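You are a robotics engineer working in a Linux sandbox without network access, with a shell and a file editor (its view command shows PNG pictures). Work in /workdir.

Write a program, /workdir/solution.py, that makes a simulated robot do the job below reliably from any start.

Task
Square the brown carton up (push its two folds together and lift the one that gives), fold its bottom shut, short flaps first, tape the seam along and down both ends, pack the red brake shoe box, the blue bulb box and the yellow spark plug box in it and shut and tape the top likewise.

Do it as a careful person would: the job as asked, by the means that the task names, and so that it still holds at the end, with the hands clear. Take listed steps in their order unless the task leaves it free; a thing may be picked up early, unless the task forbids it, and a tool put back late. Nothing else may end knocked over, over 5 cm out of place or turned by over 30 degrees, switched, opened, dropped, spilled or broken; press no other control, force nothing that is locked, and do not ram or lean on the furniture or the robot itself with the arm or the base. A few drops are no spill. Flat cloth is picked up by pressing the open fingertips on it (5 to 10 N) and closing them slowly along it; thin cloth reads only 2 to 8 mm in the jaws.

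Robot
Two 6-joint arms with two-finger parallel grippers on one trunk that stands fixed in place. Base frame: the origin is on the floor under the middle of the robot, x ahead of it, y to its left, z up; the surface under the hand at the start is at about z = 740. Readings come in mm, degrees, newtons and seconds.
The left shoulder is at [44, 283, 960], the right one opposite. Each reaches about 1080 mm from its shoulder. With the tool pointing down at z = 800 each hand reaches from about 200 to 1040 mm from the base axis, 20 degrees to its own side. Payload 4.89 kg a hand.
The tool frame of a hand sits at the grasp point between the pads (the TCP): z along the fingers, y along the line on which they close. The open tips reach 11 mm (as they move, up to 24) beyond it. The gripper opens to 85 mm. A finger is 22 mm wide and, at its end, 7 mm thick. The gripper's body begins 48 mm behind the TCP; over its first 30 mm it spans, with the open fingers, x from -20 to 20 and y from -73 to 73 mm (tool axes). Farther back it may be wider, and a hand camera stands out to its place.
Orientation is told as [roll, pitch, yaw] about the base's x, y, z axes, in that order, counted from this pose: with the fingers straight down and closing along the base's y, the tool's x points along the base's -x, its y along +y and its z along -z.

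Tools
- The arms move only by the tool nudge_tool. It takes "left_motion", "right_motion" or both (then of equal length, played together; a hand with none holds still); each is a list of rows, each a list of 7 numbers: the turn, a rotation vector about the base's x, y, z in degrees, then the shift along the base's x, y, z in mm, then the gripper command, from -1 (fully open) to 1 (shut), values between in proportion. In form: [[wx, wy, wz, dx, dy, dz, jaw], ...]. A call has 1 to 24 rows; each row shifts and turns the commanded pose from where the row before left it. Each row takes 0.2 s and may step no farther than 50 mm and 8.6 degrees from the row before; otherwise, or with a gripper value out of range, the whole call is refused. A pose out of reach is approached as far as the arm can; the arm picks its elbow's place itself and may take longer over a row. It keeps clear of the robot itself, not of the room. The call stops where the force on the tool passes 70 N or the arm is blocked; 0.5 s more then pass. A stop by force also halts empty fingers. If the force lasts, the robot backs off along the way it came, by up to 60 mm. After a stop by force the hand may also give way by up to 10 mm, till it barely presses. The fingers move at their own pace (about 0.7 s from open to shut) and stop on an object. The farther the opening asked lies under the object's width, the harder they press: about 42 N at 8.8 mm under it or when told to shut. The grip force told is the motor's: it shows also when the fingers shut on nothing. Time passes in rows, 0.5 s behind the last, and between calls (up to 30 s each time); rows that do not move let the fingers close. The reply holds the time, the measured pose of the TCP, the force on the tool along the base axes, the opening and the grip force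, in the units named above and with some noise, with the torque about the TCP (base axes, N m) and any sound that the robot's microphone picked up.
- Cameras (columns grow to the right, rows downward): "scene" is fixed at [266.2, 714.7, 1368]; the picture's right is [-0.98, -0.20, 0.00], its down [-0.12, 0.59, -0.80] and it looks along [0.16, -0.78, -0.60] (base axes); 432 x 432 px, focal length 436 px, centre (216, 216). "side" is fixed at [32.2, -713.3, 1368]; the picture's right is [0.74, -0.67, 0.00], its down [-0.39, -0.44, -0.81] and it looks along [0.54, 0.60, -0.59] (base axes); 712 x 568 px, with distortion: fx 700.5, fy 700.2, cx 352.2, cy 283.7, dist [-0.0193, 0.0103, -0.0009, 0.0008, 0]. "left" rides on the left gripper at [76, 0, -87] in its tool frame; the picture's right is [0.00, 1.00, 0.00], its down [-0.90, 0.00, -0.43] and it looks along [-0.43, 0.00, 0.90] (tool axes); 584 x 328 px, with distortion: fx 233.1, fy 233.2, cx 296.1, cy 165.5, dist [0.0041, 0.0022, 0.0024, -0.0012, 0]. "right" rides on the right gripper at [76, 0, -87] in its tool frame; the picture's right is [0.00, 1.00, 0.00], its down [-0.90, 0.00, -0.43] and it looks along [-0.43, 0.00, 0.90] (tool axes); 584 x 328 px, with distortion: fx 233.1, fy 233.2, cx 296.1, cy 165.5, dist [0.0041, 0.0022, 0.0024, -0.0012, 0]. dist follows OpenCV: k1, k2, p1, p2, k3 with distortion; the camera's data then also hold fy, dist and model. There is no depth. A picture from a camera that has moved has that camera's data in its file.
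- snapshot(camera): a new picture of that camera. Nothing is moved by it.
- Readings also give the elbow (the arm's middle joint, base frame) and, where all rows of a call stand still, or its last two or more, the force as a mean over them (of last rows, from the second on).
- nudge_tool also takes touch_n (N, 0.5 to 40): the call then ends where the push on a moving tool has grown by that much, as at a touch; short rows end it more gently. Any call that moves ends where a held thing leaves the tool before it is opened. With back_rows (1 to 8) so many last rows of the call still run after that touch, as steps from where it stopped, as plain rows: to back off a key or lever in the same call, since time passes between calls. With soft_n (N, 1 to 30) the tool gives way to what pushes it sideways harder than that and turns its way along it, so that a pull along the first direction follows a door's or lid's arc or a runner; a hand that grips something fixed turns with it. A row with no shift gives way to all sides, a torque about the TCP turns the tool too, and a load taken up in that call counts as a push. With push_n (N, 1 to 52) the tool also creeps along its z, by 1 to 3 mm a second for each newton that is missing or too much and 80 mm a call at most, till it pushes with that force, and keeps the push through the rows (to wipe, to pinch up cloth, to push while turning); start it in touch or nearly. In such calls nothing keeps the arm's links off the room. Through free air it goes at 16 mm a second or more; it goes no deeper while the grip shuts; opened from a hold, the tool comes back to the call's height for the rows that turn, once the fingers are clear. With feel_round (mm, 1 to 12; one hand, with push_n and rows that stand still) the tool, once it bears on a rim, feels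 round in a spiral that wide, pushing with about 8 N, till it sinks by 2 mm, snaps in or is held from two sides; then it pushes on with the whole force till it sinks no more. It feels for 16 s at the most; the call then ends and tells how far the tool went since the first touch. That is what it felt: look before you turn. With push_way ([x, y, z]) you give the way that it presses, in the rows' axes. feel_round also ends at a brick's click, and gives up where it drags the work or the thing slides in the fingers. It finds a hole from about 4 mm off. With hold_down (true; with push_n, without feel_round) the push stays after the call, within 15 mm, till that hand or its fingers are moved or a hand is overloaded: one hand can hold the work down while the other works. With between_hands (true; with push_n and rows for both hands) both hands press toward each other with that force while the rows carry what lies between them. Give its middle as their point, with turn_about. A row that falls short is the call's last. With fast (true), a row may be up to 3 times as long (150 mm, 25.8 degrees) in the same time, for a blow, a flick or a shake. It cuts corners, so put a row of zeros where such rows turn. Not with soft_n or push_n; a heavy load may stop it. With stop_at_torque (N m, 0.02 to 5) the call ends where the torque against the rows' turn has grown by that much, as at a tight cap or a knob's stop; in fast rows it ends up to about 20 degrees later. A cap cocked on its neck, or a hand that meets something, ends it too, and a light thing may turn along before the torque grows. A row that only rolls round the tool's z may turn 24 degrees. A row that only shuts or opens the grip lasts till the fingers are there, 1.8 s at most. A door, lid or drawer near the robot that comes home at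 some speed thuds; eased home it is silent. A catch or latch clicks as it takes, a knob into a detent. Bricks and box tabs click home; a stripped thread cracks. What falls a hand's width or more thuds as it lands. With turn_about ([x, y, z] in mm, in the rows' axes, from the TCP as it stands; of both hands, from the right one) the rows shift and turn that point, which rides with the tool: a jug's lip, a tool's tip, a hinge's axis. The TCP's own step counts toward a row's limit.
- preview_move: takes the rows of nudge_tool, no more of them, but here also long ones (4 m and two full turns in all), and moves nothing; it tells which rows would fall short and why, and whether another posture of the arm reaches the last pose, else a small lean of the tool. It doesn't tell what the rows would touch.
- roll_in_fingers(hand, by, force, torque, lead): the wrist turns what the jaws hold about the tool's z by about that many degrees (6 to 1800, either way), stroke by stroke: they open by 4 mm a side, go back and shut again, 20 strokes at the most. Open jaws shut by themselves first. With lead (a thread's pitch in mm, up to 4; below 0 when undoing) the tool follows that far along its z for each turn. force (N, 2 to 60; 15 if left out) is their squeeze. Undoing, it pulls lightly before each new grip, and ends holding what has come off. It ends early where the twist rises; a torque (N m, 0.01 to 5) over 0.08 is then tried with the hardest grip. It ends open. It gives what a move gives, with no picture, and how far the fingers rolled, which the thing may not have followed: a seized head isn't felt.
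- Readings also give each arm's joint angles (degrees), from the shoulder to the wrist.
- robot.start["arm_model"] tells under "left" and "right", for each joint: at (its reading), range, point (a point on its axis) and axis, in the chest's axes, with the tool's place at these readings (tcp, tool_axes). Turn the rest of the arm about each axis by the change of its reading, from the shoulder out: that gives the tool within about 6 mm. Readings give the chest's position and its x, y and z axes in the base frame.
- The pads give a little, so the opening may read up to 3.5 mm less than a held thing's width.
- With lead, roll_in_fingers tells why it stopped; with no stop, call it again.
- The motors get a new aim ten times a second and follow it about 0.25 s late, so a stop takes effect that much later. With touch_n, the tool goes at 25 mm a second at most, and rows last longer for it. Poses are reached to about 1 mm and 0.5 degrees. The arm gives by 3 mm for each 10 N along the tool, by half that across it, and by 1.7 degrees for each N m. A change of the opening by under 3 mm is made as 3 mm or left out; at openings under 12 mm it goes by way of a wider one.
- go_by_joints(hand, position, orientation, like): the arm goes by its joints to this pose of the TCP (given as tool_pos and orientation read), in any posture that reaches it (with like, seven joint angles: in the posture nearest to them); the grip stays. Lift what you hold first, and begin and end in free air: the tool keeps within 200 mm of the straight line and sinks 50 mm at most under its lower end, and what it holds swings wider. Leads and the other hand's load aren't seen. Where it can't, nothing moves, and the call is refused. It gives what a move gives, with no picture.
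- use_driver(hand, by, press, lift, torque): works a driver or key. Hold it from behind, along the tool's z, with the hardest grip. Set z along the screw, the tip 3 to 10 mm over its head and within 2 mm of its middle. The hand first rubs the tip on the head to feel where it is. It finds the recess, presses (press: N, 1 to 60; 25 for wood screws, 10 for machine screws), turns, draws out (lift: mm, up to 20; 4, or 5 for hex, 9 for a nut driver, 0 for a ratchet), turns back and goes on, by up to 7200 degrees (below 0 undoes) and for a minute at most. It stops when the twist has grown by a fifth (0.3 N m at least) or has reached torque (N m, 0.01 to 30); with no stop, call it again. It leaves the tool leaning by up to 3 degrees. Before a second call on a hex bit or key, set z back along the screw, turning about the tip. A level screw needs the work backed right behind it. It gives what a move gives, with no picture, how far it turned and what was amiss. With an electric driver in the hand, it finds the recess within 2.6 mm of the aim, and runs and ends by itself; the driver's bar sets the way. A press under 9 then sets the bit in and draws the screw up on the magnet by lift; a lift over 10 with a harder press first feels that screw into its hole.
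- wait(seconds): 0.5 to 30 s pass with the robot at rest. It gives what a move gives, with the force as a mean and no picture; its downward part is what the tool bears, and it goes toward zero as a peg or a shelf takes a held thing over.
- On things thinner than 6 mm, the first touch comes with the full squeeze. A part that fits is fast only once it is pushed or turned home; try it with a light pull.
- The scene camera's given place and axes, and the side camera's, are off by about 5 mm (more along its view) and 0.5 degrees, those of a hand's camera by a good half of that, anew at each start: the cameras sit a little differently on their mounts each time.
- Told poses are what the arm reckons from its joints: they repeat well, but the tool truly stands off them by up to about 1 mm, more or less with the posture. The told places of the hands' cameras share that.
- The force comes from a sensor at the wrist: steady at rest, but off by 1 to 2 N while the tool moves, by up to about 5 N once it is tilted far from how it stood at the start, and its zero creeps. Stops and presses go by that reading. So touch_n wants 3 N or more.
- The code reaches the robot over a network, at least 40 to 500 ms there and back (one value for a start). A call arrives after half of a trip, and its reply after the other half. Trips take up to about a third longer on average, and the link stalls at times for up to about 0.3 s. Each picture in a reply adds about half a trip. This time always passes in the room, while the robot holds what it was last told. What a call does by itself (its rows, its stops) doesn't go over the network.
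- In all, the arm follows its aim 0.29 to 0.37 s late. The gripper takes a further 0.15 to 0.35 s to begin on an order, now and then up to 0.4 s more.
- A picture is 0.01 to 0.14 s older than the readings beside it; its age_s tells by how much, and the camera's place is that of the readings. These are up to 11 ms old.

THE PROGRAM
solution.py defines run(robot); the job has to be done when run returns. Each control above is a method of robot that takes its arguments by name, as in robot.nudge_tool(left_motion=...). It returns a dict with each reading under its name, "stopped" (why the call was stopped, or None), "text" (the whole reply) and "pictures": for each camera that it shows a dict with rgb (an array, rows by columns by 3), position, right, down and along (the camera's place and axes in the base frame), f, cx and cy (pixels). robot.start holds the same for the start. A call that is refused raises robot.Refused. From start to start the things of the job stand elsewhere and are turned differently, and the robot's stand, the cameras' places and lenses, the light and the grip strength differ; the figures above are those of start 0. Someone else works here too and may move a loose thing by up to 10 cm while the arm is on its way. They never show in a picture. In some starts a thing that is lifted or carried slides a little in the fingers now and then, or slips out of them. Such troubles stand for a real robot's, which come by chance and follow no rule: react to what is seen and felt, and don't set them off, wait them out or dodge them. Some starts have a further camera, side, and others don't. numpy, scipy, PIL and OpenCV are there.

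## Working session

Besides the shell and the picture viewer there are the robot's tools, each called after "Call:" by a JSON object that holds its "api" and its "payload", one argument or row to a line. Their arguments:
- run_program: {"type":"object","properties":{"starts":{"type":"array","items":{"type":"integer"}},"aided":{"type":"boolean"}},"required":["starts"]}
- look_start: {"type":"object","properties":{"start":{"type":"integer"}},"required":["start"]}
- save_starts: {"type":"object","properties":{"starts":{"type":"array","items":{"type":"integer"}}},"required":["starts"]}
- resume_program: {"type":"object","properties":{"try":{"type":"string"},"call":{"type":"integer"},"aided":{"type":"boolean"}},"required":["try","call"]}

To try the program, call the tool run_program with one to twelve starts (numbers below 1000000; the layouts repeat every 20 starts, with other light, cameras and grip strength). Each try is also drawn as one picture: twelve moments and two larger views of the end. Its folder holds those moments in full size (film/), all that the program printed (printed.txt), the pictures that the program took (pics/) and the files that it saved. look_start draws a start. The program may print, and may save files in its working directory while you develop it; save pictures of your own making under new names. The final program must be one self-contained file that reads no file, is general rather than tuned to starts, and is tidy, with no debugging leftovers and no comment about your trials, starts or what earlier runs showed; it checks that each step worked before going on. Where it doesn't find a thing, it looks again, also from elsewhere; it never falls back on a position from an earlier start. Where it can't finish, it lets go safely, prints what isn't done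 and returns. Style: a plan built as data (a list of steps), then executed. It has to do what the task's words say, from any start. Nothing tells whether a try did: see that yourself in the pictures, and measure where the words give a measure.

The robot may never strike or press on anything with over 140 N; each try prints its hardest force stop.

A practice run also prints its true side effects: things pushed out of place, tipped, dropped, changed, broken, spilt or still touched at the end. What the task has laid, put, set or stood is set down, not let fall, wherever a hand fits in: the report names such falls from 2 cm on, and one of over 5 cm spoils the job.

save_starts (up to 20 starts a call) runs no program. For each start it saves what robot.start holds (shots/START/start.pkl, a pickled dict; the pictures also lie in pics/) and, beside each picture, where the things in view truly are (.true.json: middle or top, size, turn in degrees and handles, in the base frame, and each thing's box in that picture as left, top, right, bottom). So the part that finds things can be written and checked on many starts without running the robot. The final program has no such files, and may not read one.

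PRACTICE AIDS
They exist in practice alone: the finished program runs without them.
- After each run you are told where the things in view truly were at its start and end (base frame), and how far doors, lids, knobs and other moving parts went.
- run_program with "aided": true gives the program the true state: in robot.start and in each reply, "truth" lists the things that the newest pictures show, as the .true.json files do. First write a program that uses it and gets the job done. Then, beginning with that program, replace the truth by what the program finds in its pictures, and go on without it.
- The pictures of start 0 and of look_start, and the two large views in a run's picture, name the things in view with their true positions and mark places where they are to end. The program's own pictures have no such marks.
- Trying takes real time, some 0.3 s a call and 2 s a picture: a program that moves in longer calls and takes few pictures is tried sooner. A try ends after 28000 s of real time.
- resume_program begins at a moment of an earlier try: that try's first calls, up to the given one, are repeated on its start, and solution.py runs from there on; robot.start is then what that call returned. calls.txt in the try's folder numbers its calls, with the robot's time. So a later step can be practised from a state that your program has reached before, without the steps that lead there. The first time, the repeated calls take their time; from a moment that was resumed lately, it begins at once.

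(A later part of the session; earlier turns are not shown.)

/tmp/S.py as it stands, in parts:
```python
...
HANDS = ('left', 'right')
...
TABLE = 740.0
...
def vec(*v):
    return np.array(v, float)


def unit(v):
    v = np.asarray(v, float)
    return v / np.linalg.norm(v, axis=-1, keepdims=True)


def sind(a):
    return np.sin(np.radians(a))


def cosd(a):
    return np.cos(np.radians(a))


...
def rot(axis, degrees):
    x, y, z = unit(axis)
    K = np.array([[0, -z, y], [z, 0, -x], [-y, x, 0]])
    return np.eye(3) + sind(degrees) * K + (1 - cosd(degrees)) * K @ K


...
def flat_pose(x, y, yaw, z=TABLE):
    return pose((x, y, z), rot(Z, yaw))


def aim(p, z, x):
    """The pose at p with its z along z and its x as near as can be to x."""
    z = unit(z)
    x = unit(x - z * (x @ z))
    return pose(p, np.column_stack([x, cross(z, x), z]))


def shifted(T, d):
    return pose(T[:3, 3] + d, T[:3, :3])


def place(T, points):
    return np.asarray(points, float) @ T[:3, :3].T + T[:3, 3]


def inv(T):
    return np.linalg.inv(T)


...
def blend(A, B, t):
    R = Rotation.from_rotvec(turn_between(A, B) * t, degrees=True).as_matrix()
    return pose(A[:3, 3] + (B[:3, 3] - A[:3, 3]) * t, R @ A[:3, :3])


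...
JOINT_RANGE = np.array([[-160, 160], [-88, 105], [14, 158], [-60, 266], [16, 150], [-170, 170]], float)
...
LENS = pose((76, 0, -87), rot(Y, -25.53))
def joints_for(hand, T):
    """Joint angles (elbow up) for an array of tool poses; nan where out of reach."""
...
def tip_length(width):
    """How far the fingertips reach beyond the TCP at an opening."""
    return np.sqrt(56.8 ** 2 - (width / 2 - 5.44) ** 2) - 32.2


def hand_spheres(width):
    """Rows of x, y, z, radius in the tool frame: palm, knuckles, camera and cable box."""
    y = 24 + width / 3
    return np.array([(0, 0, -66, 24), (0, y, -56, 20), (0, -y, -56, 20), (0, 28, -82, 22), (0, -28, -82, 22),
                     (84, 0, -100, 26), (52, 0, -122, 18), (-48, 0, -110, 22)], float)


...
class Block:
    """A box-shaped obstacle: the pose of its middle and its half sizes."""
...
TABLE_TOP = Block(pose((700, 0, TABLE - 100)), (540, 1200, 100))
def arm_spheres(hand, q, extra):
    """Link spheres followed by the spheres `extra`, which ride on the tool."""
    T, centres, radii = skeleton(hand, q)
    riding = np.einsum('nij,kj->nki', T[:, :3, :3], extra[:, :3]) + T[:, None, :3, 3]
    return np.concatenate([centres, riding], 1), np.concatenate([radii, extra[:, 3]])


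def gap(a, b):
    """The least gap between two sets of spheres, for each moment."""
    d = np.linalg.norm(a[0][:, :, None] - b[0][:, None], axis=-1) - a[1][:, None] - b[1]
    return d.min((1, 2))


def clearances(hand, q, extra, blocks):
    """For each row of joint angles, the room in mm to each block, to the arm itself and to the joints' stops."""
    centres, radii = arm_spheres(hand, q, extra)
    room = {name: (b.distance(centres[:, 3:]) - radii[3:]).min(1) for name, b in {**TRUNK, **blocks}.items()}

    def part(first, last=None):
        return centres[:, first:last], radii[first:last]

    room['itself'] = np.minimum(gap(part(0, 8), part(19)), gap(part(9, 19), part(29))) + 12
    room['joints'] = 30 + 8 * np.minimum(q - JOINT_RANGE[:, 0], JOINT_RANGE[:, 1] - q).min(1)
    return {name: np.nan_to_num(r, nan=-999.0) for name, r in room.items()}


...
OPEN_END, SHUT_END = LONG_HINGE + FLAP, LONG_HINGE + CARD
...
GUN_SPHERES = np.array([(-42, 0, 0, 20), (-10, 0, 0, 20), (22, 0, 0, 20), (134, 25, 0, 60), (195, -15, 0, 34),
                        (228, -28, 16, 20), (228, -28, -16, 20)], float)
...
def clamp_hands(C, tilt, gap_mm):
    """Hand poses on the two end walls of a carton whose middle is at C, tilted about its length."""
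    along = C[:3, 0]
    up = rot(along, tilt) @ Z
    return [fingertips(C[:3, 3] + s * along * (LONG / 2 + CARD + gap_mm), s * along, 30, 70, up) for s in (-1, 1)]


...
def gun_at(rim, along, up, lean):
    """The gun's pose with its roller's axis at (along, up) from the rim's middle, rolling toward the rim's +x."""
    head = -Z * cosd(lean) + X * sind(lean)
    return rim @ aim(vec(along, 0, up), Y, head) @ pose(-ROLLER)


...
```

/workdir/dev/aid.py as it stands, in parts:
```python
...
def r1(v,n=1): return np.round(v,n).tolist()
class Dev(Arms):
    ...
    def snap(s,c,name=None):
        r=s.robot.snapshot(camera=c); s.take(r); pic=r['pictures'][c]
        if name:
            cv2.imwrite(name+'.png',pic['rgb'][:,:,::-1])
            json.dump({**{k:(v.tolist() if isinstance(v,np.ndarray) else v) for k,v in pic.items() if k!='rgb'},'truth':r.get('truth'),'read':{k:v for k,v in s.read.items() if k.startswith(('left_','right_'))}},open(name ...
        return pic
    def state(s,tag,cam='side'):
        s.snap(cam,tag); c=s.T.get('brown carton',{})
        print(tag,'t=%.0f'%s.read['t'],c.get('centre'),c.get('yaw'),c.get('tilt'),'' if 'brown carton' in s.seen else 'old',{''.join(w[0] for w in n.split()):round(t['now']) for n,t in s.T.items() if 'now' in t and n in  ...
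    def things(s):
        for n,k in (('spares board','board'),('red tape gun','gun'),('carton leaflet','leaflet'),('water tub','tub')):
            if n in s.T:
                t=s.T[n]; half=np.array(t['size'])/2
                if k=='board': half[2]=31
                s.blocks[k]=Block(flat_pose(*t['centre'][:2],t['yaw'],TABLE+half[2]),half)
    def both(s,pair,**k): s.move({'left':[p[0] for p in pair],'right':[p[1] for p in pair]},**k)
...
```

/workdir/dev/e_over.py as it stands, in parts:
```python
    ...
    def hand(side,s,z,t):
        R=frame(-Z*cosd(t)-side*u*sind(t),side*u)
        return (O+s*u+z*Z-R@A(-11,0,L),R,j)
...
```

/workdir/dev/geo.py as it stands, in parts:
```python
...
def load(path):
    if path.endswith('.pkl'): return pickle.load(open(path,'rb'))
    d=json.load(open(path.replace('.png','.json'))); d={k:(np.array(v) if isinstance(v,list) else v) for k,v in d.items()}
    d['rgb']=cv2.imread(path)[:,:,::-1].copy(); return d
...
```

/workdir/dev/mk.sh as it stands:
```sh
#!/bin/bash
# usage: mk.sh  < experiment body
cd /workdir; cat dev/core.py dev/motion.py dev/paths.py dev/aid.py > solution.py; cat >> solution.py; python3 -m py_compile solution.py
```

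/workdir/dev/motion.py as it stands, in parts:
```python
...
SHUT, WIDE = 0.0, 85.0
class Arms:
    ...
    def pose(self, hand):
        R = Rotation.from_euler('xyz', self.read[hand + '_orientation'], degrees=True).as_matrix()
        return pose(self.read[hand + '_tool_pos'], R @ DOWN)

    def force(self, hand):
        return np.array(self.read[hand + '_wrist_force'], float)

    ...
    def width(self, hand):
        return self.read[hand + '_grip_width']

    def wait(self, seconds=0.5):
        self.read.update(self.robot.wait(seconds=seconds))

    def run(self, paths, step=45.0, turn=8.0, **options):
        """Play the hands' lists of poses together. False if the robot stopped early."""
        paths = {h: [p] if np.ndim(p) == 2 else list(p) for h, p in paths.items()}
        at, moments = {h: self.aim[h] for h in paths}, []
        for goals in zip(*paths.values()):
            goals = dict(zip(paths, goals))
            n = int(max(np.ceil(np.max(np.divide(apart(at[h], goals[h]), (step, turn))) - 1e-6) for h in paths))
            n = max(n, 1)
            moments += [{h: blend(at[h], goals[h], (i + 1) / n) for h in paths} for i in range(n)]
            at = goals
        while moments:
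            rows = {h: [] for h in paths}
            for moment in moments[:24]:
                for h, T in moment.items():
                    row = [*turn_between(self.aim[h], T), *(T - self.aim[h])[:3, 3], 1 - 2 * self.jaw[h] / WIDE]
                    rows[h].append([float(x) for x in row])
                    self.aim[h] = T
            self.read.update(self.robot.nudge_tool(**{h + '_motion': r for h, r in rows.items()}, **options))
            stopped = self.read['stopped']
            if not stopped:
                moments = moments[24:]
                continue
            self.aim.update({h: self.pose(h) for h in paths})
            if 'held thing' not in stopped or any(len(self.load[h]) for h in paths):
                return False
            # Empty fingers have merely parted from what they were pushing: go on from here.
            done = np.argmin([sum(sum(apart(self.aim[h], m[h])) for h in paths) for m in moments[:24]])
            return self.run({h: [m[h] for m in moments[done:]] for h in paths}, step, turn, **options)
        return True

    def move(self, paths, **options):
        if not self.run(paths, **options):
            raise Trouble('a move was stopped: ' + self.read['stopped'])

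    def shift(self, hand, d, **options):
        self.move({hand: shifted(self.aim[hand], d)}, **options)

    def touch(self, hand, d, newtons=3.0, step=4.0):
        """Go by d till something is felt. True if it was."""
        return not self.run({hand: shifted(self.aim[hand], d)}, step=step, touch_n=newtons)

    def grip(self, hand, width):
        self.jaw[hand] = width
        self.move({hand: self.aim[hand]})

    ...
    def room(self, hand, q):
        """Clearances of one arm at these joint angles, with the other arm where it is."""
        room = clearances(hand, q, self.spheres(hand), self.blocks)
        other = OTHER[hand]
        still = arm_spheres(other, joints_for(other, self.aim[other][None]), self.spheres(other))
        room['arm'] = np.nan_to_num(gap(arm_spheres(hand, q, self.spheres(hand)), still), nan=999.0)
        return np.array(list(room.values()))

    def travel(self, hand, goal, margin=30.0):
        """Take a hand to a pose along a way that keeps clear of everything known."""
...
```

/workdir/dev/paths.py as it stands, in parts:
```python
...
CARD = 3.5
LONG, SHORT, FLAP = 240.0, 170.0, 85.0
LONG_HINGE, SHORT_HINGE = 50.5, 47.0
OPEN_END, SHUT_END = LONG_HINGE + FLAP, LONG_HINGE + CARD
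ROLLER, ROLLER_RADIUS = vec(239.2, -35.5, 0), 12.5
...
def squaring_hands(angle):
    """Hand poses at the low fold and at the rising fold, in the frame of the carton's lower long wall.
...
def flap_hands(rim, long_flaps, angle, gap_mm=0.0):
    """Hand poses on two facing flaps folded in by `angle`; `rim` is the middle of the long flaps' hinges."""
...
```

```bash
cd /workdir && python3 - <<'EOF'
s=open('dev/motion.py').read()
s=s.replace("""            stopped = self.read['stopped']
            if not stopped:""","""            if 'out of reach' in self.read['text']:
                self.read['stopped'] = self.read['stopped'] or 'a pose was out of reach'
            stopped = self.read['stopped']
            if not stopped:""")
open('dev/motion.py','w').write(s)
s=open('dev/core.py').read()
s=s.replace("""    return {name: np.nan_to_num(r, nan=-999.0) for name, r in room.items()}""","""    room['reach'] = np.where(np.isnan(q).any(1), -999.0, 999.0)
    return {name: np.nan_to_num(r, nan=-998.0) for name, r in room.items()}""")
s=s.replace("room['joints'] = 30 + 8 * np.minimum","room['joints'] = 20 + 10 * np.minimum")
open('dev/core.py','w').write(s)
EOF
dev/mk.sh < /dev/null; cp solution.py /tmp/S.py
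cat > /tmp/scan.py <<'EOF'
import sys; sys.path.insert(0,'/tmp')
from S import *
def ev(hand,Ts,extra,blocks):
    q=joints_for(hand,np.array(Ts)); R=clearances(hand,q,extra,blocks); k=min(R,key=lambda k:R[k].min())
    if k=='joints': k2=str(np.argmin(np.minimum(q-JOINT_RANGE[:,0],JOINT_RANGE[:,1]-q).min(0))+1)
    else: k2=k[0]
    return R[k].min(),hand[0].upper()+k2
for t in (45,35,-45,-55):
  print('tilt',t)
  for x,y in ((400,-150),(400,-230),(440,-230),(480,-150),(480,-230),(540,-150),(540,-230)):
    out=[]
    for u in range(-120,-29,15):
        P=[clamp_hands(flat_pose(x,y,u,z),t,g) for z,g in ((795,25),(875,0))]
        v,k=min(ev(h,[p[i] for p in P],hand_spheres(70),{'table':TABLE_TOP}) for i,h in enumerate(HANDS)); out.append('%d:%4d%s'%(u,max(v,-99),k))
    print((x,y),' '.join(out))
EOF
python3 /tmp/scan.py
```

```text
tilt 45
(400, -150) -120: -99Rr -105: -99Rr -90: -99Rr -75: -16R3 -60:  17R6 -45: -70R6 -30:   9Lp
(400, -230) -120: -99Rr -105: -99Rr -90: -99R3 -75: -79R6 -60: -38R6 -45:   9Lp -30:   9Lp
(440, -230) -120: -99Rr -105: -99Rr -90: -57R3 -75:  13R6 -60: -75R6 -45:  11R6 -30:  10Lp
(480, -150) -120: -95R3 -105: -86R3 -90:  -5R3 -75:  26Lp -60:  27Lp -45: -35R6 -30:  -7R6
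(480, -230) -120: -99Rr -105: -99R3 -90:   6R3 -75:  30Lp -60: -36R6 -45: -18R6 -30:  32Lp
(540, -150) -120: -19R4 -105:  23R3 -90:  41Lt -75:  41Lt -60:  35Lp -45:  -4R6 -30: -24R6
(540, -230) -120: -84R4 -105:  -1R3 -90:  41Rt -75:  41Rt -60:  24R6 -45: -58R6 -30:  41Rt
tilt 35
(400, -150) -120: -99Rr -105: -99R2 -90: -99R3 -75:  29R3 -60:  50Lp -45:   3R6 -30: -77R6
(400, -230) -120: -99Rr -105: -99R3 -90: -61R3 -75:  36R6 -60: -33R6 -45: -60R6 -30:  15Lp
(440, -230) -120: -99Rr -105: -99R3 -90:  -8R3 -75:  54Lt -60:   9R6 -45: -76R6 -30:   6R6
(480, -150) -120: -99R4 -105: -70R3 -90:  30R3 -75:  54Lt -60:  54Rt -45:  42R6 -30: -72R6
(480, -230) -120: -99Rr -105: -81R3 -90:  51R3 -75:  54Lt -60:  46R6 -45: -60R6 -30:  -8R6
(540, -150) -120: -11R3 -105:  36R3 -90:  54Lt -75:  54Lt -60:  54Rt -45:  54Rt -30: -60R6
(540, -230) -120: -55R3 -105:  27R3 -90:  54Rt -75:  54Rt -60:  54Lt -45: -30R6 -30: -26R6
tilt -45
(400, -150) -120:  41Lt -105:  41Lt -90:  41Lt -75:  41Lt -60:  41Lt -45:  41Lp -30:   9Lp
(400, -230) -120:  41Rt -105:  41Lt -90:  41Lt -75:  41Lt -60:  41Lt -45:  41Lp -30:   9Lp
(440, -230) -120:  41Rt -105:  41Rt -90:  41Rt -75:  41Rt -60:  41Rt -45:  41Lt -30:  30Lp
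(480, -150) -120:  41Lt -105:  41Lt -90:  41Lt -75:  41Rt -60:  41Rt -45:  41Lt -30:  41Rt
(480, -230) -120:  41Rt -105:  41Rt -90:  41Lt -75:  41Lt -60:  41Lt -45:  41Lt -30:  41Rt
(540, -150) -120:  41Lt -105:  41Lt -90:  41Lt -75:  41Rt -60:  41Rt -45:  41Lt -30:  41Rt
(540, -230) -120: -99Lr -105:  41Lt -90:  41Lt -75:  41Lt -60:  41Lt -45:  41Lt -30:  41Lt
tilt -55
(400, -150) -120:  28Rt -105:  28Rt -90:  28Rt -75:  28Lt -60:  28Rt -45:  28Lt -30:  -4Lp
(400, -230) -120:  28Lt -105:  28Lt -90:  28Lt -75:  28Lt -60:  28Rt -45:  28Lt -30:  -5Lp
(440, -230) -120:  28Rt -105:  28Lt -90:  28Lt -75:  28Rt -60:  28Lt -45:  28Lt -30:  22Lp
(480, -150) -120:  28Rt -105:  28Lt -90:  28Rt -75:  28Lt -60:  28Lt -45:  28Lt -30:  28Rt
(480, -230) -120: -41L3 -105:  28Lt -90:  28Rt -75:  28Rt -60:  28Rt -45:  28Lt -30:  28Lt
(540, -150) -120: -99Lr -105:  28Rt -90:  28Lt -75:  28Rt -60:  28Rt -45:  28Rt -30:  28Lt
(540, -230) -120: -99Lr -105:  28Lt -90:  28Rt -75:  28Rt -60:  28Rt -45:  28Lt -30:  28Lt
```

```bash
cd /workdir && cat > dev/x1.py <<'EOF'
def run(robot):
    b=Dev(robot); b.snap('side'); b.things()
    c=b.T['brown carton']; F=flat_pose(*c['centre'][:2],c['yaw']); u=F[:3,0]
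    b.jaw={'left':60.,'right':50.}
    l,r=[F@T for T in squaring_hands(3)]
    b.travel('left',shifted(l,-28*u+60*Z)); b.travel('right',shifted(r,28*u+60*Z))
    b.both([(shifted(l,-28*u),shifted(r,28*u))],step=25); b.both([(l,r)],step=4)
    E=flat_pose(440,-215,-75); u=E[:3,0]
    def at(a): return blend(F,E,np.interp(a,(15,60),(0,1)))
    b.both([[at(a)@T for T in squaring_hands(a)] for a in [*np.arange(6,61,2),*np.arange(62,95,1.5)]]); b.state('t94')
    b.shift('left',-60*b.aim['left'][:3,2]-25*u); b.shift('left',200*Z)
    b.move({'right':[at(a)@squaring_hands(a)[1] for a in np.arange(95,138,2)]}); b.wait(3); b.state('t137')
    b.move({'right':[at(a)@squaring_hands(a)[1] for a in np.arange(134,100,-4)]})
    b.shift('right',u*15+20*Z,step=5); b.shift('right',u*50+10*Z,step=10)
    b.state('squared')
    C=at(90)@pose((10,0,CARD+SHORT/2)); print('C',r1(C[:3,3]))
    b.blocks['carton']=Block(C,(137,137,90))
    b.jaw={h:70. for h in HANDS}
    for h,T in zip(HANDS,clamp_hands(C,30,35)): b.travel(h,T)
    del b.blocks['carton']
    b.wait(); f0={h:b.force(h) for h in HANDS}
    for g in (6,0,-4,-8):
        b.both([clamp_hands(C,30,g)],step=5); print(g,[r1(b.force(h)-f0[h]) for h in HANDS])
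    b.state('clamped')
    G=flat_pose(440,-200,-75,TABLE+OPEN_END); path=[]
    for t in np.linspace(0,1,16):
        a=90*t; M=blend(C,G,t); M[2,3]=TABLE+(SHORT/2+CARD)*cosd(a)+OPEN_END*sind(a)+15
        path.append(clamp_hands(M,30-a,-8))
    b.both(path[:8],step=20); b.state('mid'); b.both(path[8:],step=20); b.state('turned')
    b.both([clamp_hands(G,-60,-8)],step=4); b.state('down'); b.both([clamp_hands(G,-60,5)],step=4); b.both([clamp_hands(G,-60,35)])
    b.state('stood')
EOF
dev/mk.sh < dev/x1.py
```

```text
(no output)
```

Call:
{"api": "run_program", "payload": {
  "starts": [14],
  "aided": true
}}

```text
start 14: the program ran to its end; ended at 80 s after 41 calls; force stops 0; side effects: none; picture: runs/019_start14/film.png
truly, at the start (base frame, mm): brown carton middle [433.0, -199.0, 742.0], turned -92.0 degrees; red brake shoe box middle [424.0, 138.0, 776.0], turned 115.0 degrees; brown carton inside top [388.0, -197.0, 828.0], turned -92.0 degrees; blue bulb box middle [508.0, 170.0, 780.0], turned 111.0 degrees; yellow spark plug box middle [587.0, 201.0, 771.0], turned 108.0 degrees; spares board middle [508.0, 170.0, 749.0], turned 111.0 degrees; brown carton back top flap middle [520.0, -372.0, 752.0], turned to 0.0 degrees (shut 90.0, open 0.0); brown carton right top flap middle [515.0, -407.0, 745.0], turned to -0.0 degrees (shut 90.0, open 0.0); brown carton back wall middle [426.0, -368.0, 752.0], turned to 178.0 degrees (shut 90.0, open 0.0); brown carton right wall middle [425.0, -404.0, 745.0], turned to 2.0 degrees (shut 90.0, open 0.0); brown carton front top flap middle [526.0, -202.0, 742.0], turned to 0.0 degrees (shut 90.0, open 0.0); brown carton left top flap middle [524.0, -167.0, 749.0], turned to 0.0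 degrees (shut 90.0, open 0.0); water tub middle [816.0, 250.0, 767.0], turned -90.0 degrees; brown carton left wall middle [434.0, -163.0, 749.0], turned to 2.0 degrees (shut 90.0, open 0.0); brown carton back bottom flap middle [333.0, -365.0, 752.0], turned to 0.0 degrees (shut 90.0, open 0.0); brown carton right bottom flap middle [335.0, -400.0, 745.0], turned to -0.0 degrees (shut 90.0, open 0.0)
truly, at the end (base frame, mm): brown carton middle [356.0, -220.0, 876.0], turned -75.0 degrees; red brake shoe box middle [424.0, 138.0, 776.0], turned 115.0 degrees; brown carton inside top [440.0, -199.0, 921.0], turned -75.0 degrees; blue bulb box middle [508.0, 170.0, 780.0], turned 111.0 degrees; yellow spark plug box middle [587.0, 201.0, 771.0], turned 108.0 degrees; brown carton left wall middle [409.0, -81.0, 876.0], turned to 89.5 degrees (shut 90.0, open 0.0); brown carton right wall middle [471.0, -317.0, 876.0], turned to 89.5 degrees (shut 90.0, open 0.0); brown carton left bottom flap middle [409.0, -81.0, 966.0], turned to -0.0 degrees (shut 90.0, open 0.0); brown carton right bottom flap middle [471.0, -317.0, 966.0], turned to -0.0 degrees (shut 90.0, open 0.0); brown carton left top flap middle [409.0, -81.0, 787.0], turned to -0.0 degrees (shut 90.0, open 0.0); brown carton right top flap middle [471.0, -317.0, 787.0], turned to -0.0 degrees (shut 90.0, open 0.0); brown carton back wall middle [524.0, -178.0, 876.0], turned to 90.5 degrees (shut 90.0, open 0.0); brown carton back bottom flap middle [524.0, -178.0, 970.0], turned to 0.0 degrees (shut 90.0, open 0.0); brown carton back top flap middle [524.0, -178.0, 783.0], turned to 0.0 degrees (shut 90.0, open 0.0); brown carton front bottom flap middle [356.0, -220.0, 970.0], turned to 0.1 degrees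 (shut 90.0, open 0.0); brown carton front top flap middle [356.0, -220.0, 783.0], turned to 0.1 degrees (shut 90.0, open 0.0)
truly, parts that move: brown carton back top flap turns from 90 (shut) to 0 (open) degrees: 0 at the start, 0 to 0 on the way, 0 at the end; brown carton right top flap turns from 90 (shut) to 0 (open) degrees: -0 at the start, -0 to -0 on the way, -0 at the end; brown carton back wall turns from 90 (shut) to 0 (open) degrees: 178 at the start, 45 to 178 on the way, 90.5 at the end; brown carton right wall turns from 90 (shut) to 0 (open) degrees: 2 at the start, 2 to 135 on the way, 89.5 at the end; brown carton front top flap turns from 90 (shut) to 0 (open) degrees: 0 at the start, 0 to 0.1 on the way, 0.1 at the end; brown carton left top flap turns from 90 (shut) to 0 (open) degrees: 0 at the start, 0 to 0 on the way, -0 at the end; brown carton left wall turns from 90 (shut) to 0 (open) degrees: 2 at the start, 2 to 135 on the way, 89.5 at the end; brown carton back bottom flap turns from 90 (shut) to 0 (open) degrees: 0 at the start, 0 to 0 on the way, 0 at the end
   OFF t=12 {'left': [15.0, 2.2], 'right': [14.3, 2.1]} ["left joints allow a turn about the tool's z of: [120.0, -220.0]", "right joints allow a turn about the tool's z of: [290.0, -50.0]"]
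t94 t=25 [438.0, -215.0, 742.0] -75.0 0  {'btf': 0, 'rtf': 0, 'bw': 87, 'rw': 93, 'ftf': 0, 'ltf': 0, 'lw': 93, 'bbf': 0, 'rbf': 0, 'lbf': 0, 'fbf': 0} F [1.1, -1.1, 2.0] [-1.8, -0.9, 5.1]
t137 t=39 [438.0, -216.0, 742.0] -75.0 0  {'btf': 0, 'rtf': 0, 'bw': 45, 'rw': 135, 'ftf': 0, 'ltf': 0, 'lw': 135, 'bbf': 0, 'rbf': 0, 'lbf': 0, 'fbf': 0} F [1.5, -1.0, 1.9] [-1.8, -4.5, 12.2]
squared t=48 [438.0, -216.0, 742.0] -75.0 0  {'btf': 0, 'rtf': 0, 'bw': 90, 'rw': 90, 'ftf': 0, 'ltf': 0, 'lw': 90, 'bbf': 0, 'rbf': 0, 'lbf': 0, 'fbf': 0} F [1.8, -1.3, 2.0] [-2.1, 0.6, 0.8]
C [442.6, -224.7, 828.5]
6 [[0.6, 0.1, 0.2], [-0.4, -0.2, -0.9]]
0 [[-1.7, 2.9, 1.4], [1.3, -3.3, -0.3]]
-4 [[-3.0, 11.2, 1.8], [3.1, -11.8, -0.9]]
-8 [[-6.4, 24.3, 0.2], [6.6, -24.4, -0.7]]
clamped t=66 [441.0, -224.0, 743.0] -75.0 0  {'btf': 0, 'rtf': 0, 'bw': 91, 'rw': 89, 'ftf': 0, 'ltf': 0, 'lw': 89, 'bbf': 0, 'rbf': 0, 'lbf': 0, 'fbf': 0} F [-3.7, 23.3, 1.8] [5.7, -23.9, -1.3]
mid t=69 [385.0, -228.0, 850.0] -75.0 42  {'btf': 0, 'rtf': 0, 'bw': 90, 'rw': 90, 'ftf': 0, 'ltf': 0, 'lw': 90, 'bbf': 0, 'rbf': 0, 'lbf': 0, 'fbf': 0} F [-6.1, 24.1, 1.6] [4.4, -24.4, 0.4]
turned t=72 [359.0, -222.0, 894.0] -75.0 90  {'btf': 0, 'rtf': 0, 'bw': 90, 'rw': 90, 'ftf': 0, 'ltf': 0, 'lw': 90, 'bbf': 0, 'rbf': 0, 'lbf': 0, 'fbf': 0} F [-7.7, 25.7, 1.5] [1.1, -24.2, 1.3]
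down t=74 [359.0, -222.0, 878.0] -75.0 90  {'btf': 0, 'rtf': 0, 'bw': 90, 'rw': 90, 'ftf': 0, 'ltf': 0, 'lw': 90, 'bbf': 0, 'rbf': 0, 'lbf': 0, 'fbf': 0} F [-8.5, 26.5, 1.3] [1.0, -24.8, 1.0]
stood t=79 [356.0, -220.0, 876.0] -75.0 90  {'btf': 0, 'rtf': 0, 'bw': 90, 'rw': 90, 'ftf': 0, 'ltf': 0, 'lw': 90, 'bbf': 0, 'rbf': 0, 'lbf': 0, 'fbf': 0} F [-1.1, 1.3, 1.6] [-6.1, 1.4, 1.1]
```

```bash
cd /workdir
cat > dev/x2.py <<'EOF'
def run(robot):
    b=Dev(robot); b.snap('side'); b.things()
    rim=flat_pose(440,-199.5,-75,TABLE+OPEN_END+LONG_HINGE)
    b.blocks['carton']=Block(rim@pose((0,0,-50.5)),(124,89,136))
    b.jaw={h:50. for h in HANDS}
    for h,T in zip(HANDS,flap_hands(rim,False,0,20)): b.travel(h,T)
    b.both([flap_hands(rim,False,a) for a in np.arange(0,91,6)],step=10); b.state('s90')
    b.both([flap_hands(rim,False,a) for a in np.arange(95,136,5)],step=10); b.state('s135'); b.wait(3)
    b.both([flap_hands(rim,False,a) for a in np.arange(125,60,-10)],step=20); b.state('sfree')
    b.both([[shifted(T,100*Z) for T in flap_hands(rim,False,60)]])
    P=flap_hands(rim,True,0,20)
    for h,T in zip(HANDS,P): print(h,[ {k:int(v[0]) for k,v in clearances(h,joints_for(h,T[None]),hand_spheres(50),b.blocks).items() if v[0]<60} for T in P])
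    for h,T in zip(HANDS,P): b.travel(h,T)
    b.both([flap_hands(rim,True,a) for a in np.arange(0,61,6)],step=10); b.state('l60')
    b.both([flap_hands(rim,True,a) for a in np.arange(66,93,4)],step=10); b.state('l90')
    for dwell in (0.5,5,10,25):
        b.wait(dwell)
        b.both([flap_hands(rim,True,a) for a in np.arange(80,10,-10)],step=20); b.state('lfree%d'%dwell); 
        if dwell==25: b.wait(20); b.state('later'); break
        b.both([flap_hands(rim,True,a) for a in np.arange(20,93,6)],step=20)
EOF
dev/mk.sh < dev/x2.py
```

```text
(no output)
```

Call:
{"api": "resume_program", "payload": {
  "try": "019_start14",
  "call": 40,
  "aided": true
}}

```text
start 14: the program crashed; ended at 122 s after 18 calls; force stops 0; side effects: none; picture: runs/020_start14/film.png
truly, at the start (base frame, mm): brown carton middle [433.0, -199.0, 742.0], turned -92.0 degrees; red brake shoe box middle [424.0, 138.0, 776.0], turned 115.0 degrees; brown carton inside top [388.0, -197.0, 828.0], turned -92.0 degrees; blue bulb box middle [508.0, 170.0, 780.0], turned 111.0 degrees; yellow spark plug box middle [587.0, 201.0, 771.0], turned 108.0 degrees; spares board middle [508.0, 170.0, 749.0], turned 111.0 degrees; brown carton back top flap middle [520.0, -372.0, 752.0], turned to 0.0 degrees (shut 90.0, open 0.0); brown carton right top flap middle [515.0, -407.0, 745.0], turned to -0.0 degrees (shut 90.0, open 0.0); brown carton back wall middle [426.0, -368.0, 752.0], turned to 178.0 degrees (shut 90.0, open 0.0); brown carton right wall middle [425.0, -404.0, 745.0], turned to 2.0 degrees (shut 90.0, open 0.0); brown carton front top flap middle [526.0, -202.0, 742.0], turned to 0.0 degrees (shut 90.0, open 0.0); brown carton left top flap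 middle [524.0, -167.0, 749.0], turned to 0.0 degrees (shut 90.0, open 0.0); water tub middle [816.0, 250.0, 767.0], turned -90.0 degrees; brown carton left wall middle [434.0, -163.0, 749.0], turned to 2.0 degrees (shut 90.0, open 0.0); brown carton back bottom flap middle [333.0, -365.0, 752.0], turned to 0.0 degrees (shut 90.0, open 0.0); brown carton right bottom flap middle [335.0, -400.0, 745.0], turned to -0.0 degrees (shut 90.0, open 0.0)
truly, at the end (base frame, mm): brown carton middle [356.0, -221.0, 876.0], turned -75.0 degrees; red brake shoe box middle [424.0, 138.0, 776.0], turned 115.0 degrees; brown carton inside top [440.0, -199.0, 921.0], turned -75.0 degrees; blue bulb box middle [508.0, 170.0, 780.0], turned 111.0 degrees; yellow spark plug box middle [587.0, 201.0, 771.0], turned 108.0 degrees; brown carton front bottom flap middle [357.0, -221.0, 970.0], turned to 0.1 degrees (shut 90.0, open 0.0); brown carton back bottom flap middle [525.0, -177.0, 970.0], turned to 0.0 degrees (shut 90.0, open 0.0); brown carton back wall middle [525.0, -177.0, 876.0], turned to 90.0 degrees (shut 90.0, open 0.0); brown carton right bottom flap middle [460.0, -275.0, 924.0], turned to 88.9 degrees (shut 90.0, open 0.0); brown carton left bottom flap middle [421.0, -123.0, 924.0], turned to 88.8 degrees (shut 90.0, open 0.0); brown carton right wall middle [471.0, -317.0, 876.0], turned to 90.0 degrees (shut 90.0, open 0.0); brown carton left wall middle [410.0, -81.0, 876.0], turned to 90.0 degrees (shut 90.0, open 0.0); brown carton front top flap middle [357.0, -221.0, 783.0], turned to 0.1 degrees (shut 90.0, open 0.0); brown carton back top flap middle [524.0, -177.0, 783.0], turned to 0.4 degrees (shut 90.0, open 0.0); brown carton right top flap middle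 [471.0, -317.0, 787.0], turned to -0.0 degrees (shut 90.0, open 0.0); brown carton left top flap middle [410.0, -81.0, 787.0], turned to -0.0 degrees (shut 90.0, open 0.0)
truly, parts that move: brown carton back top flap turns from 90 (shut) to 0 (open) degrees: 0 at the start, 0 to 0.4 on the way, 0.4 at the end; brown carton right top flap turns from 90 (shut) to 0 (open) degrees: -0 at the start, -0 to -0 on the way, -0 at the end; brown carton back wall turns from 90 (shut) to 0 (open) degrees: 178 at the start, 45 to 178 on the way, 90 at the end; brown carton right wall turns from 90 (shut) to 0 (open) degrees: 2 at the start, 2 to 135 on the way, 90 at the end; brown carton front top flap turns from 90 (shut) to 0 (open) degrees: 0 at the start, 0 to 0.1 on the way, 0.1 at the end; brown carton left top flap turns from 90 (shut) to 0 (open) degrees: 0 at the start, 0 to 0 on the way, -0 at the end; brown carton left wall turns from 90 (shut) to 0 (open) degrees: 2 at the start, 2 to 135 on the way, 90 at the end; brown carton back bottom flap turns from 90 (shut) to 0 (open) degrees: 0 at the start, 0 to 0 on the way, 0 at the end
s90 t=93 [357.0, -222.0, 876.0] -75.0 90  {'lw': 90, 'rw': 90, 'lbf': 94, 'rbf': 94, 'ltf': 0, 'rtf': 0, 'bw': 90, 'bbf': 0, 'btf': 0, 'fbf': 0, 'ftf': 0} F [1.2, 1.9, 7.0] [-1.1, -3.2, 5.9]
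s135 t=96 [357.0, -222.0, 876.0] -75.0 90  {'lw': 90, 'rw': 90, 'lbf': 150, 'rbf': 150, 'ltf': 0, 'rtf': 0, 'bw': 90, 'bbf': 0, 'btf': 0, 'fbf': 0, 'ftf': 0} F [0.7, -2.0, 4.5] [-2.8, 1.7, 3.8]
sfree t=103 [356.0, -221.0, 876.0] -75.0 90  {'lw': 90, 'rw': 90, 'lbf': 89, 'rbf': 89, 'ltf': 0, 'rtf': 0, 'bw': 90, 'bbf': 0, 'btf': 0, 'fbf': 0, 'ftf': 0} F [0.8, -0.3, 1.5] [-1.3, 0.8, -0.6]
left [{'carton': 46}, {'carton': 46}]
right [{'carton': 46}, {'carton': 46, 'joints': -61}]
Traceback (most recent call last):
  File "solution.py", line 475, in run
    for h,T in zip(HANDS,P): b.travel(h,T)
                             ~~~~~~~~^^^^^
  File "solution.py", line 329, in travel
    self.move({hand: self.thin(skeleton(hand, line(a, b, 1.0))[0])})
    ~~~~~~~~~^^^^^^^^^^^^^^^^^^^^^^^^^^^^^^^^^^^^^^^^^^^^^^^^^^^^^^^
  File "solution.py", line 286, in move
    raise Trouble('a move was stopped: ' + self.read['stopped'])
<run_path>.Trouble: a move was stopped: a pose was out of reach
```

```bash
cd /workdir && grep -n snapshot runs/020_start14/calls.txt | tr '\n' ' '; cat > dev/x2.py <<'EOF'
def run(robot):
    b=Dev(robot); b.snap('side'); b.things()
    rim=flat_pose(440,-199.5,-75,TABLE+OPEN_END+LONG_HINGE)
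    b.blocks['carton']=Block(rim@pose((0,0,-50.5)),(124,89,136))
    b.jaw={h:50. for h in HANDS}
    b.both([[shifted(T,100*Z) for T in flap_hands(rim,False,60)]])
    rim=rim@pose(R=rot(Z,180))
    P=flap_hands(rim,True,0,20)
    for h,T in zip(HANDS,P): b.travel(h,T)
    b.both([flap_hands(rim,True,a) for a in np.arange(0,61,6)],step=10); b.state('l60')
    b.both([flap_hands(rim,True,a) for a in np.arange(66,91,4)],step=10); b.state('l90')
    for dwell in (0.5,5,10,25):
        b.wait(dwell)
        b.both([flap_hands(rim,True,a) for a in np.arange(80,10,-10)],step=20); b.state('lfree%d'%dwell); 
        if dwell==25: b.wait(20); b.state('later'); break
        b.both([flap_hands(rim,True,a) for a in np.arange(18,91,6)],step=20)
EOF
dev/mk.sh < dev/x2.py; tail -n 22 runs/020_start14/calls.txt
```

```text
1:1 0.3 s snapshot 9:9 25.5 s snapshot 15:15 39.5 s snapshot 20:20 48.1 s snapshot 31:31 66.5 s snapshot 33:33 69.5 s snapshot 35:35 72.6 s snapshot 37:37 74.8 s snapshot 41:41 79.3 s snapshot 47:47 93.5 s snapshot 49:49 96.9 s snapshot 52:52 103.6 s snapshot 37 74.8 s snapshot
38 76.6 s nudge_tool
39 77.8 s nudge_tool
40 79.0 s nudge_tool
41 79.3 s snapshot
42 81.5 s nudge_tool
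43 84.5 s nudge_tool
44 87.3 s nudge_tool
45 88.7 s nudge_tool
46 93.1 s nudge_tool
47 93.5 s snapshot
48 96.5 s nudge_tool
49 96.9 s snapshot
50 100.9 s wait
51 103.3 s nudge_tool
52 103.6 s snapshot
53 105.4 s nudge_tool
54 109.3 s nudge_tool
55 110.7 s nudge_tool
56 116.9 s nudge_tool
57 120.0 s nudge_tool
58 121.8 s nudge_tool
```

Call:
{"api": "resume_program", "payload": {
  "try": "020_start14",
  "call": 51,
  "aided": true
}}

```text
start 14: the program ran to its end; ended at 215 s after 31 calls; force stops 0; side effects: none; picture: runs/021_start14/film.png
truly, at the start (base frame, mm): brown carton middle [433.0, -199.0, 742.0], turned -92.0 degrees; red brake shoe box middle [424.0, 138.0, 776.0], turned 115.0 degrees; brown carton inside top [388.0, -197.0, 828.0], turned -92.0 degrees; blue bulb box middle [508.0, 170.0, 780.0], turned 111.0 degrees; yellow spark plug box middle [587.0, 201.0, 771.0], turned 108.0 degrees; spares board middle [508.0, 170.0, 749.0], turned 111.0 degrees; brown carton back top flap middle [520.0, -372.0, 752.0], turned to 0.0 degrees (shut 90.0, open 0.0); brown carton right top flap middle [515.0, -407.0, 745.0], turned to -0.0 degrees (shut 90.0, open 0.0); brown carton back wall middle [426.0, -368.0, 752.0], turned to 178.0 degrees (shut 90.0, open 0.0); brown carton right wall middle [425.0, -404.0, 745.0], turned to 2.0 degrees (shut 90.0, open 0.0); brown carton front top flap middle [526.0, -202.0, 742.0], turned to 0.0 degrees (shut 90.0, open 0.0); brown carton left top flap middle [524.0, -167.0, 749.0], turned to 0.0 degrees (shut 90.0, open 0.0); water tub middle [816.0, 250.0, 767.0], turned -90.0 degrees; brown carton left wall middle [434.0, -163.0, 749.0], turned to 2.0 degrees (shut 90.0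, open 0.0); brown carton back bottom flap middle [333.0, -365.0, 752.0], turned to 0.0 degrees (shut 90.0, open 0.0); brown carton right bottom flap middle [335.0, -400.0, 745.0], turned to -0.0 degrees (shut 90.0, open 0.0)
truly, at the end (base frame, mm): brown carton middle [356.0, -221.0, 876.0], turned -75.0 degrees; red brake shoe box middle [424.0, 138.0, 776.0], turned 115.0 degrees; blue bulb box middle [508.0, 170.0, 780.0], turned 111.0 degrees; yellow spark plug box middle [587.0, 201.0, 771.0], turned 108.0 degrees; brown carton back bottom flap middle [491.0, -188.0, 953.0], turned to 53.4 degrees (shut 90.0, open 0.0); brown carton front bottom flap middle [390.0, -212.0, 953.0], turned to 53.4 degrees (shut 90.0, open 0.0); brown carton back wall middle [525.0, -179.0, 876.0], turned to 91.0 degrees (shut 90.0, open 0.0); brown carton left bottom flap middle [419.0, -124.0, 924.0], turned to 88.8 degrees (shut 90.0, open 0.0); brown carton right bottom flap middle [461.0, -276.0, 924.0], turned to 88.9 degrees (shut 90.0, open 0.0); brown carton left wall middle [409.0, -82.0, 876.0], turned to 89.0 degrees (shut 90.0, open 0.0); brown carton right wall middle [472.0, -318.0, 876.0], turned to 89.0 degrees (shut 90.0, open 0.0); brown carton front top flap middle [357.0, -221.0, 783.0], turned to 0.6 degrees (shut 90.0, open 0.0); brown carton back top flap middle [524.0, -179.0, 783.0], turned to 0.4 degrees (shut 90.0, open 0.0); brown carton left top flap middle [409.0, -82.0, 787.0], turned to -0.0 degrees (shut 90.0, open 0.0); brown carton right top flap middle [472.0, -318.0, 787.0], turned to -0.0 degrees (shut 90.0, open 0.0); carton leaflet middle [857.0, -274.0, 873.0], turned -84.0 degrees
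truly, parts that move: brown carton back top flap turns from 90 (shut) to 0 (open) degrees: 0 at the start, 0 to 0.9 on the way, 0.4 at the end; brown carton right top flap turns from 90 (shut) to 0 (open) degrees: -0 at the start, -0 to -0 on the way, -0 at the end; brown carton back wall turns from 90 (shut) to 0 (open) degrees: 178 at the start, 89.7 to 178 on the way, 91 at the end; brown carton right wall turns from 90 (shut) to 0 (open) degrees: 2 at the start, 2 to 90.3 on the way, 89 at the end; brown carton front top flap turns from 90 (shut) to 0 (open) degrees: 0 at the start, 0 to 0.7 on the way, 0.6 at the end; brown carton left top flap turns from 90 (shut) to 0 (open) degrees: 0 at the start, 0 to 0 on the way, -0 at the end; brown carton left wall turns from 90 (shut) to 0 (open) degrees: 2 at the start, 2 to 90.3 on the way, 89 at the end; brown carton back bottom flap turns from 90 (shut) to 0 (open) degrees: 0 at the start, 0 to 90.3 on the way, 53.4 at the end
l60 t=119 [356.0, -221.0, 876.0] -75.0 90  {'lbf': 89, 'rbf': 89, 'rw': 89, 'lw': 89, 'fbf': 58, 'bbf': 56, 'bw': 91, 'ltf': 0, 'rtf': 0, 'ftf': 0, 'btf': 0} F [4.3, 2.9, 4.0] [-4.4, -2.4, 3.6]
l90 t=122 [357.0, -221.0, 876.0] -75.0 90  {'lbf': 90, 'rbf': 90, 'rw': 89, 'lw': 89, 'fbf': 90, 'bbf': 90, 'bw': 91, 'ltf': 0, 'rtf': 0, 'ftf': 0, 'btf': 1} F [3.8, 3.0, 13.8] [-6.2, -1.7, 15.7]
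lfree0 t=128 [356.0, -221.0, 876.0] -75.0 90  {'lbf': 89, 'rbf': 89, 'rw': 89, 'lw': 89, 'fbf': 50, 'bbf': 50, 'bw': 91, 'ltf': 0, 'rtf': 0, 'ftf': 1, 'btf': 0} F [-1.0, 0.5, 0.5] [0.6, 0.3, -0.8]
lfree5 t=142 [356.0, -221.0, 876.0] -75.0 90  {'lbf': 89, 'rbf': 89, 'rw': 89, 'lw': 89, 'fbf': 53, 'bbf': 53, 'bw': 91, 'ltf': 0, 'rtf': 0, 'ftf': 1, 'btf': 0} F [-1.4, 1.1, 0.6] [1.1, -0.5, -0.6]
lfree10 t=160 [356.0, -221.0, 876.0] -75.0 90  {'lbf': 89, 'rbf': 89, 'rw': 89, 'lw': 89, 'fbf': 53, 'bbf': 53, 'bw': 91, 'ltf': 0, 'rtf': 0, 'ftf': 1, 'btf': 0} F [-1.2, 1.1, 0.1] [0.5, -0.5, -0.3]
lfree25 t=194 [356.0, -221.0, 876.0] -75.0 90  {'lbf': 89, 'rbf': 89, 'rw': 89, 'lw': 89, 'fbf': 53, 'bbf': 53, 'bw': 91, 'ltf': 0, 'rtf': 0, 'ftf': 1, 'btf': 0} F [-1.8, 0.5, 0.3] [0.4, 0.1, -0.7]
later t=215 [356.0, -221.0, 876.0] -75.0 90  {'lbf': 89, 'rbf': 89, 'rw': 89, 'lw': 89, 'fbf': 53, 'bbf': 53, 'bw': 91, 'ltf': 0, 'rtf': 0, 'ftf': 1, 'btf': 0} F [-1.7, 0.8, 0.4] [0.4, 0.2, -0.5]
```

```bash
cd /workdir
dev/mk.sh < /dev/null; cp solution.py /tmp/S.py
cat > /tmp/scan.py <<'EOF'
import sys; sys.path.insert(0,'/tmp')
from S import *
def worst(hand,q,extra,blocks):
    R=clearances(hand,q,extra,blocks); k=min(R,key=lambda k:R[k].min())
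    if k=='joints': k2=str(np.argmin(np.minimum(q-JOINT_RANGE[:,0],JOINT_RANGE[:,1]-q).min(0))+1)
    else: k2=k[0]
    return R[k].min(),k2
LF={'table':TABLE_TOP}
def hold(rim,along,lean,side,cam):
    up=rot(X,side)@rot(Y,lean)@Z
    return rim@aim(vec(along,0,CARD),-up,cam*X)@pose((0,0,-tip_length(80)))
for gam,cam in ((0,-1),(20,-1)):
  G=aim((50,0,2),-Z*cosd(gam)+X*sind(gam),cam*X); GS=GUN_SPHERES.copy(); GS[:,:3]=place(inv(G),GS[:,:3]); gs=np.vstack([hand_spheres(22),GS])
  print('gamma',gam)
  for x,y in ((400,-200),(460,-200),(460,-120),(520,-200),(580,-200)):
    out=[]
    for m in range(195,286,15):
        res=[]
        for top in (TABLE+OPEN_END+LONG_HINGE,TABLE+SHUT_END+LONG_HINGE):
            rim=flat_pose(x,y,m,top)
            Ts=np.array([gun_at(rim,*k)@G for k in ((-150,-55,10),(-136,16,10),(-70,16,-10),(0,16,-20),(120,16,-45),(150,-60,-55))])
            q=joints_for('right',Ts); res.append(worst('right',q,gs,LF)); S=arm_spheres('right',q,gs)
            for ph,alongs,sl in (('A',(40,95),slice(0,3)),('B',(-95,-50),slice(3,6))):
                H=np.array([hold(rim,a,l,0,c) for a in alongs for l in (-40,-20,0,20,40) for c in (1,-1)]); ql=joints_for('left',H)
                own=np.min(list(clearances('left',ql,hand_spheres(80),LF).values()),0); L=arm_spheres('left',ql,hand_spheres(80))
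                g=np.min([gap(L,(S[0][i][None],S[1])) for i in range(6)[sl]],0)
                res.append((np.nanmax(np.minimum(own,np.nan_to_num(g,nan=-99))),ph))
        v,k=min(res); out.append('%d:%4d%s'%(m,max(v,-99),k))
    print((x,y),' '.join(out))
EOF
python3 /tmp/scan.py
```

```text
gamma 0
(400, -200) 195: -643 210: -44i 225: -14i 240: -30A 255: -28A 270: -39A 285: -48A
(460, -200) 195: -50i 210: -37i 225: -28A 240: -35A 255: -44A 270: -49A 285: -60A
(460, -120) 195: -52i 210: -49i 225: -11A 240: -99r 255: -99r 270: -99r 285: -99r
(520, -200) 195: -28i 210:   0A 225: -99r 240: -99r 255: -99r 270: -99r 285: -99r
(580, -200) 195: -54B 210: -99r 225: -99r 240: -99r 255: -99r 270: -99r 285: -99r
gamma 20
(400, -200) 195: -99r 210: -59i 225: -31i 240:   1A 255: -14A 270: -36A 285: -49A
(460, -200) 195: -75i 210: -53i 225:   1A 240:  -3A 255: -18A 270: -46A 285: -47A
(460, -120) 195: -99r 210: -39i 225:   1A 240: -503 255: -99r 270: -99r 285: -99r
(520, -200) 195: -43i 210: -16i 225: -99r 240: -99r 255: -99r 270: -99r 285: -99r
(580, -200) 195: -54B 210: -99r 225: -99r 240: -99r 255: -99r 270: -99r 285: -99r
```

```bash
cd /workdir && grep -n snapshot runs/021_start14/calls.txt | tr '\n' ' '; cat >> dev/paths.py <<'EOF'


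def look_from(target, direction, distance, up):
    """The tool pose that puts its camera `distance` from a target, looking along `direction`."""
    return aim(target - unit(direction) * distance, direction, up) @ inv(LENS)
EOF
cat > dev/x3.py <<'EOF'
def run(robot):
    b=Dev(robot); b.snap('side'); b.things()
    rim=flat_pose(440.5,-200,-75,TABLE+OPEN_END+LONG_HINGE)
    b.blocks['carton']=Block(rim@pose((0,0,-65)),(124,89,122))
    b.both([[shifted(b.aim[h],100*Z) for h in HANDS]])
    b.travel('left',look_from(rim[:3,3],vec(0.55,-0.45,-0.7),330,Z))
    gun=flat_pose(441,-602.5,7,769)@pose((-94,-17,0)); g=b.T['red tape gun']; print(g['handles'],r1(gun[:3,3]))
    gam=20; G=aim((48,0,2),-Z*cosd(gam)+X*sind(gam),-X); h='right'
    b.jaw[h]=55.; b.travel(h,gun@G@pose((0,0,-90))); b.move({h:gun@G},step=20); b.grip(h,SHUT); print(b.width(h))
    b.shift(h,120*Z,step=20); b.snap(h,'held'); del b.blocks['gun']
    b.load[h]=GUN_SPHERES.copy(); b.load[h][:,:3]=place(inv(G),GUN_SPHERES[:,:3])
    b.travel(h,gun_at(rim,-70,100,-20)@G); b.wait(); f0=b.force(h); b.snap('left','l0')
    def rep(t):
        f=(b.force(h)-f0)@rim[:3,:3]; print(t,r1(f),r1((inv(rim)@b.pose(h)@inv(G)@pose(ROLLER))[:3,3]),[l for l in b.read['text'].split('\n') if 'sound' in l or 'hear' in l])
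    b.move({h:gun_at(rim,-70,24,-20)@G},step=10); rep('near'); b.touch(h,-20*Z,7); rep('touch'); b.shift(h,-2*Z); rep('press'); b.snap('left','l1')
    for i in range(4): b.shift(h,35*rim[:3,0],step=6); rep('roll')
    b.snap('left','l2'); b.state('rolled')
EOF
dev/mk.sh < dev/x3.py
```

```text
1:1 0.3 s snapshot 9:9 25.5 s snapshot 15:15 39.5 s snapshot 20:20 48.1 s snapshot 31:31 66.5 s snapshot 33:33 69.5 s snapshot 35:35 72.6 s snapshot 37:37 74.8 s snapshot 41:41 79.3 s snapshot 47:47 93.5 s snapshot 49:49 96.9 s snapshot 52:52 103.6 s snapshot 59:59 119.7 s snapshot 61:61 122.7 s snapshot 65:65 128.1 s snapshot 70:70 142.2 s snapshot 75:75 160.4 s snapshot 80:80 193.8 s snapshot 82:82 215.1 s snapshot 
```

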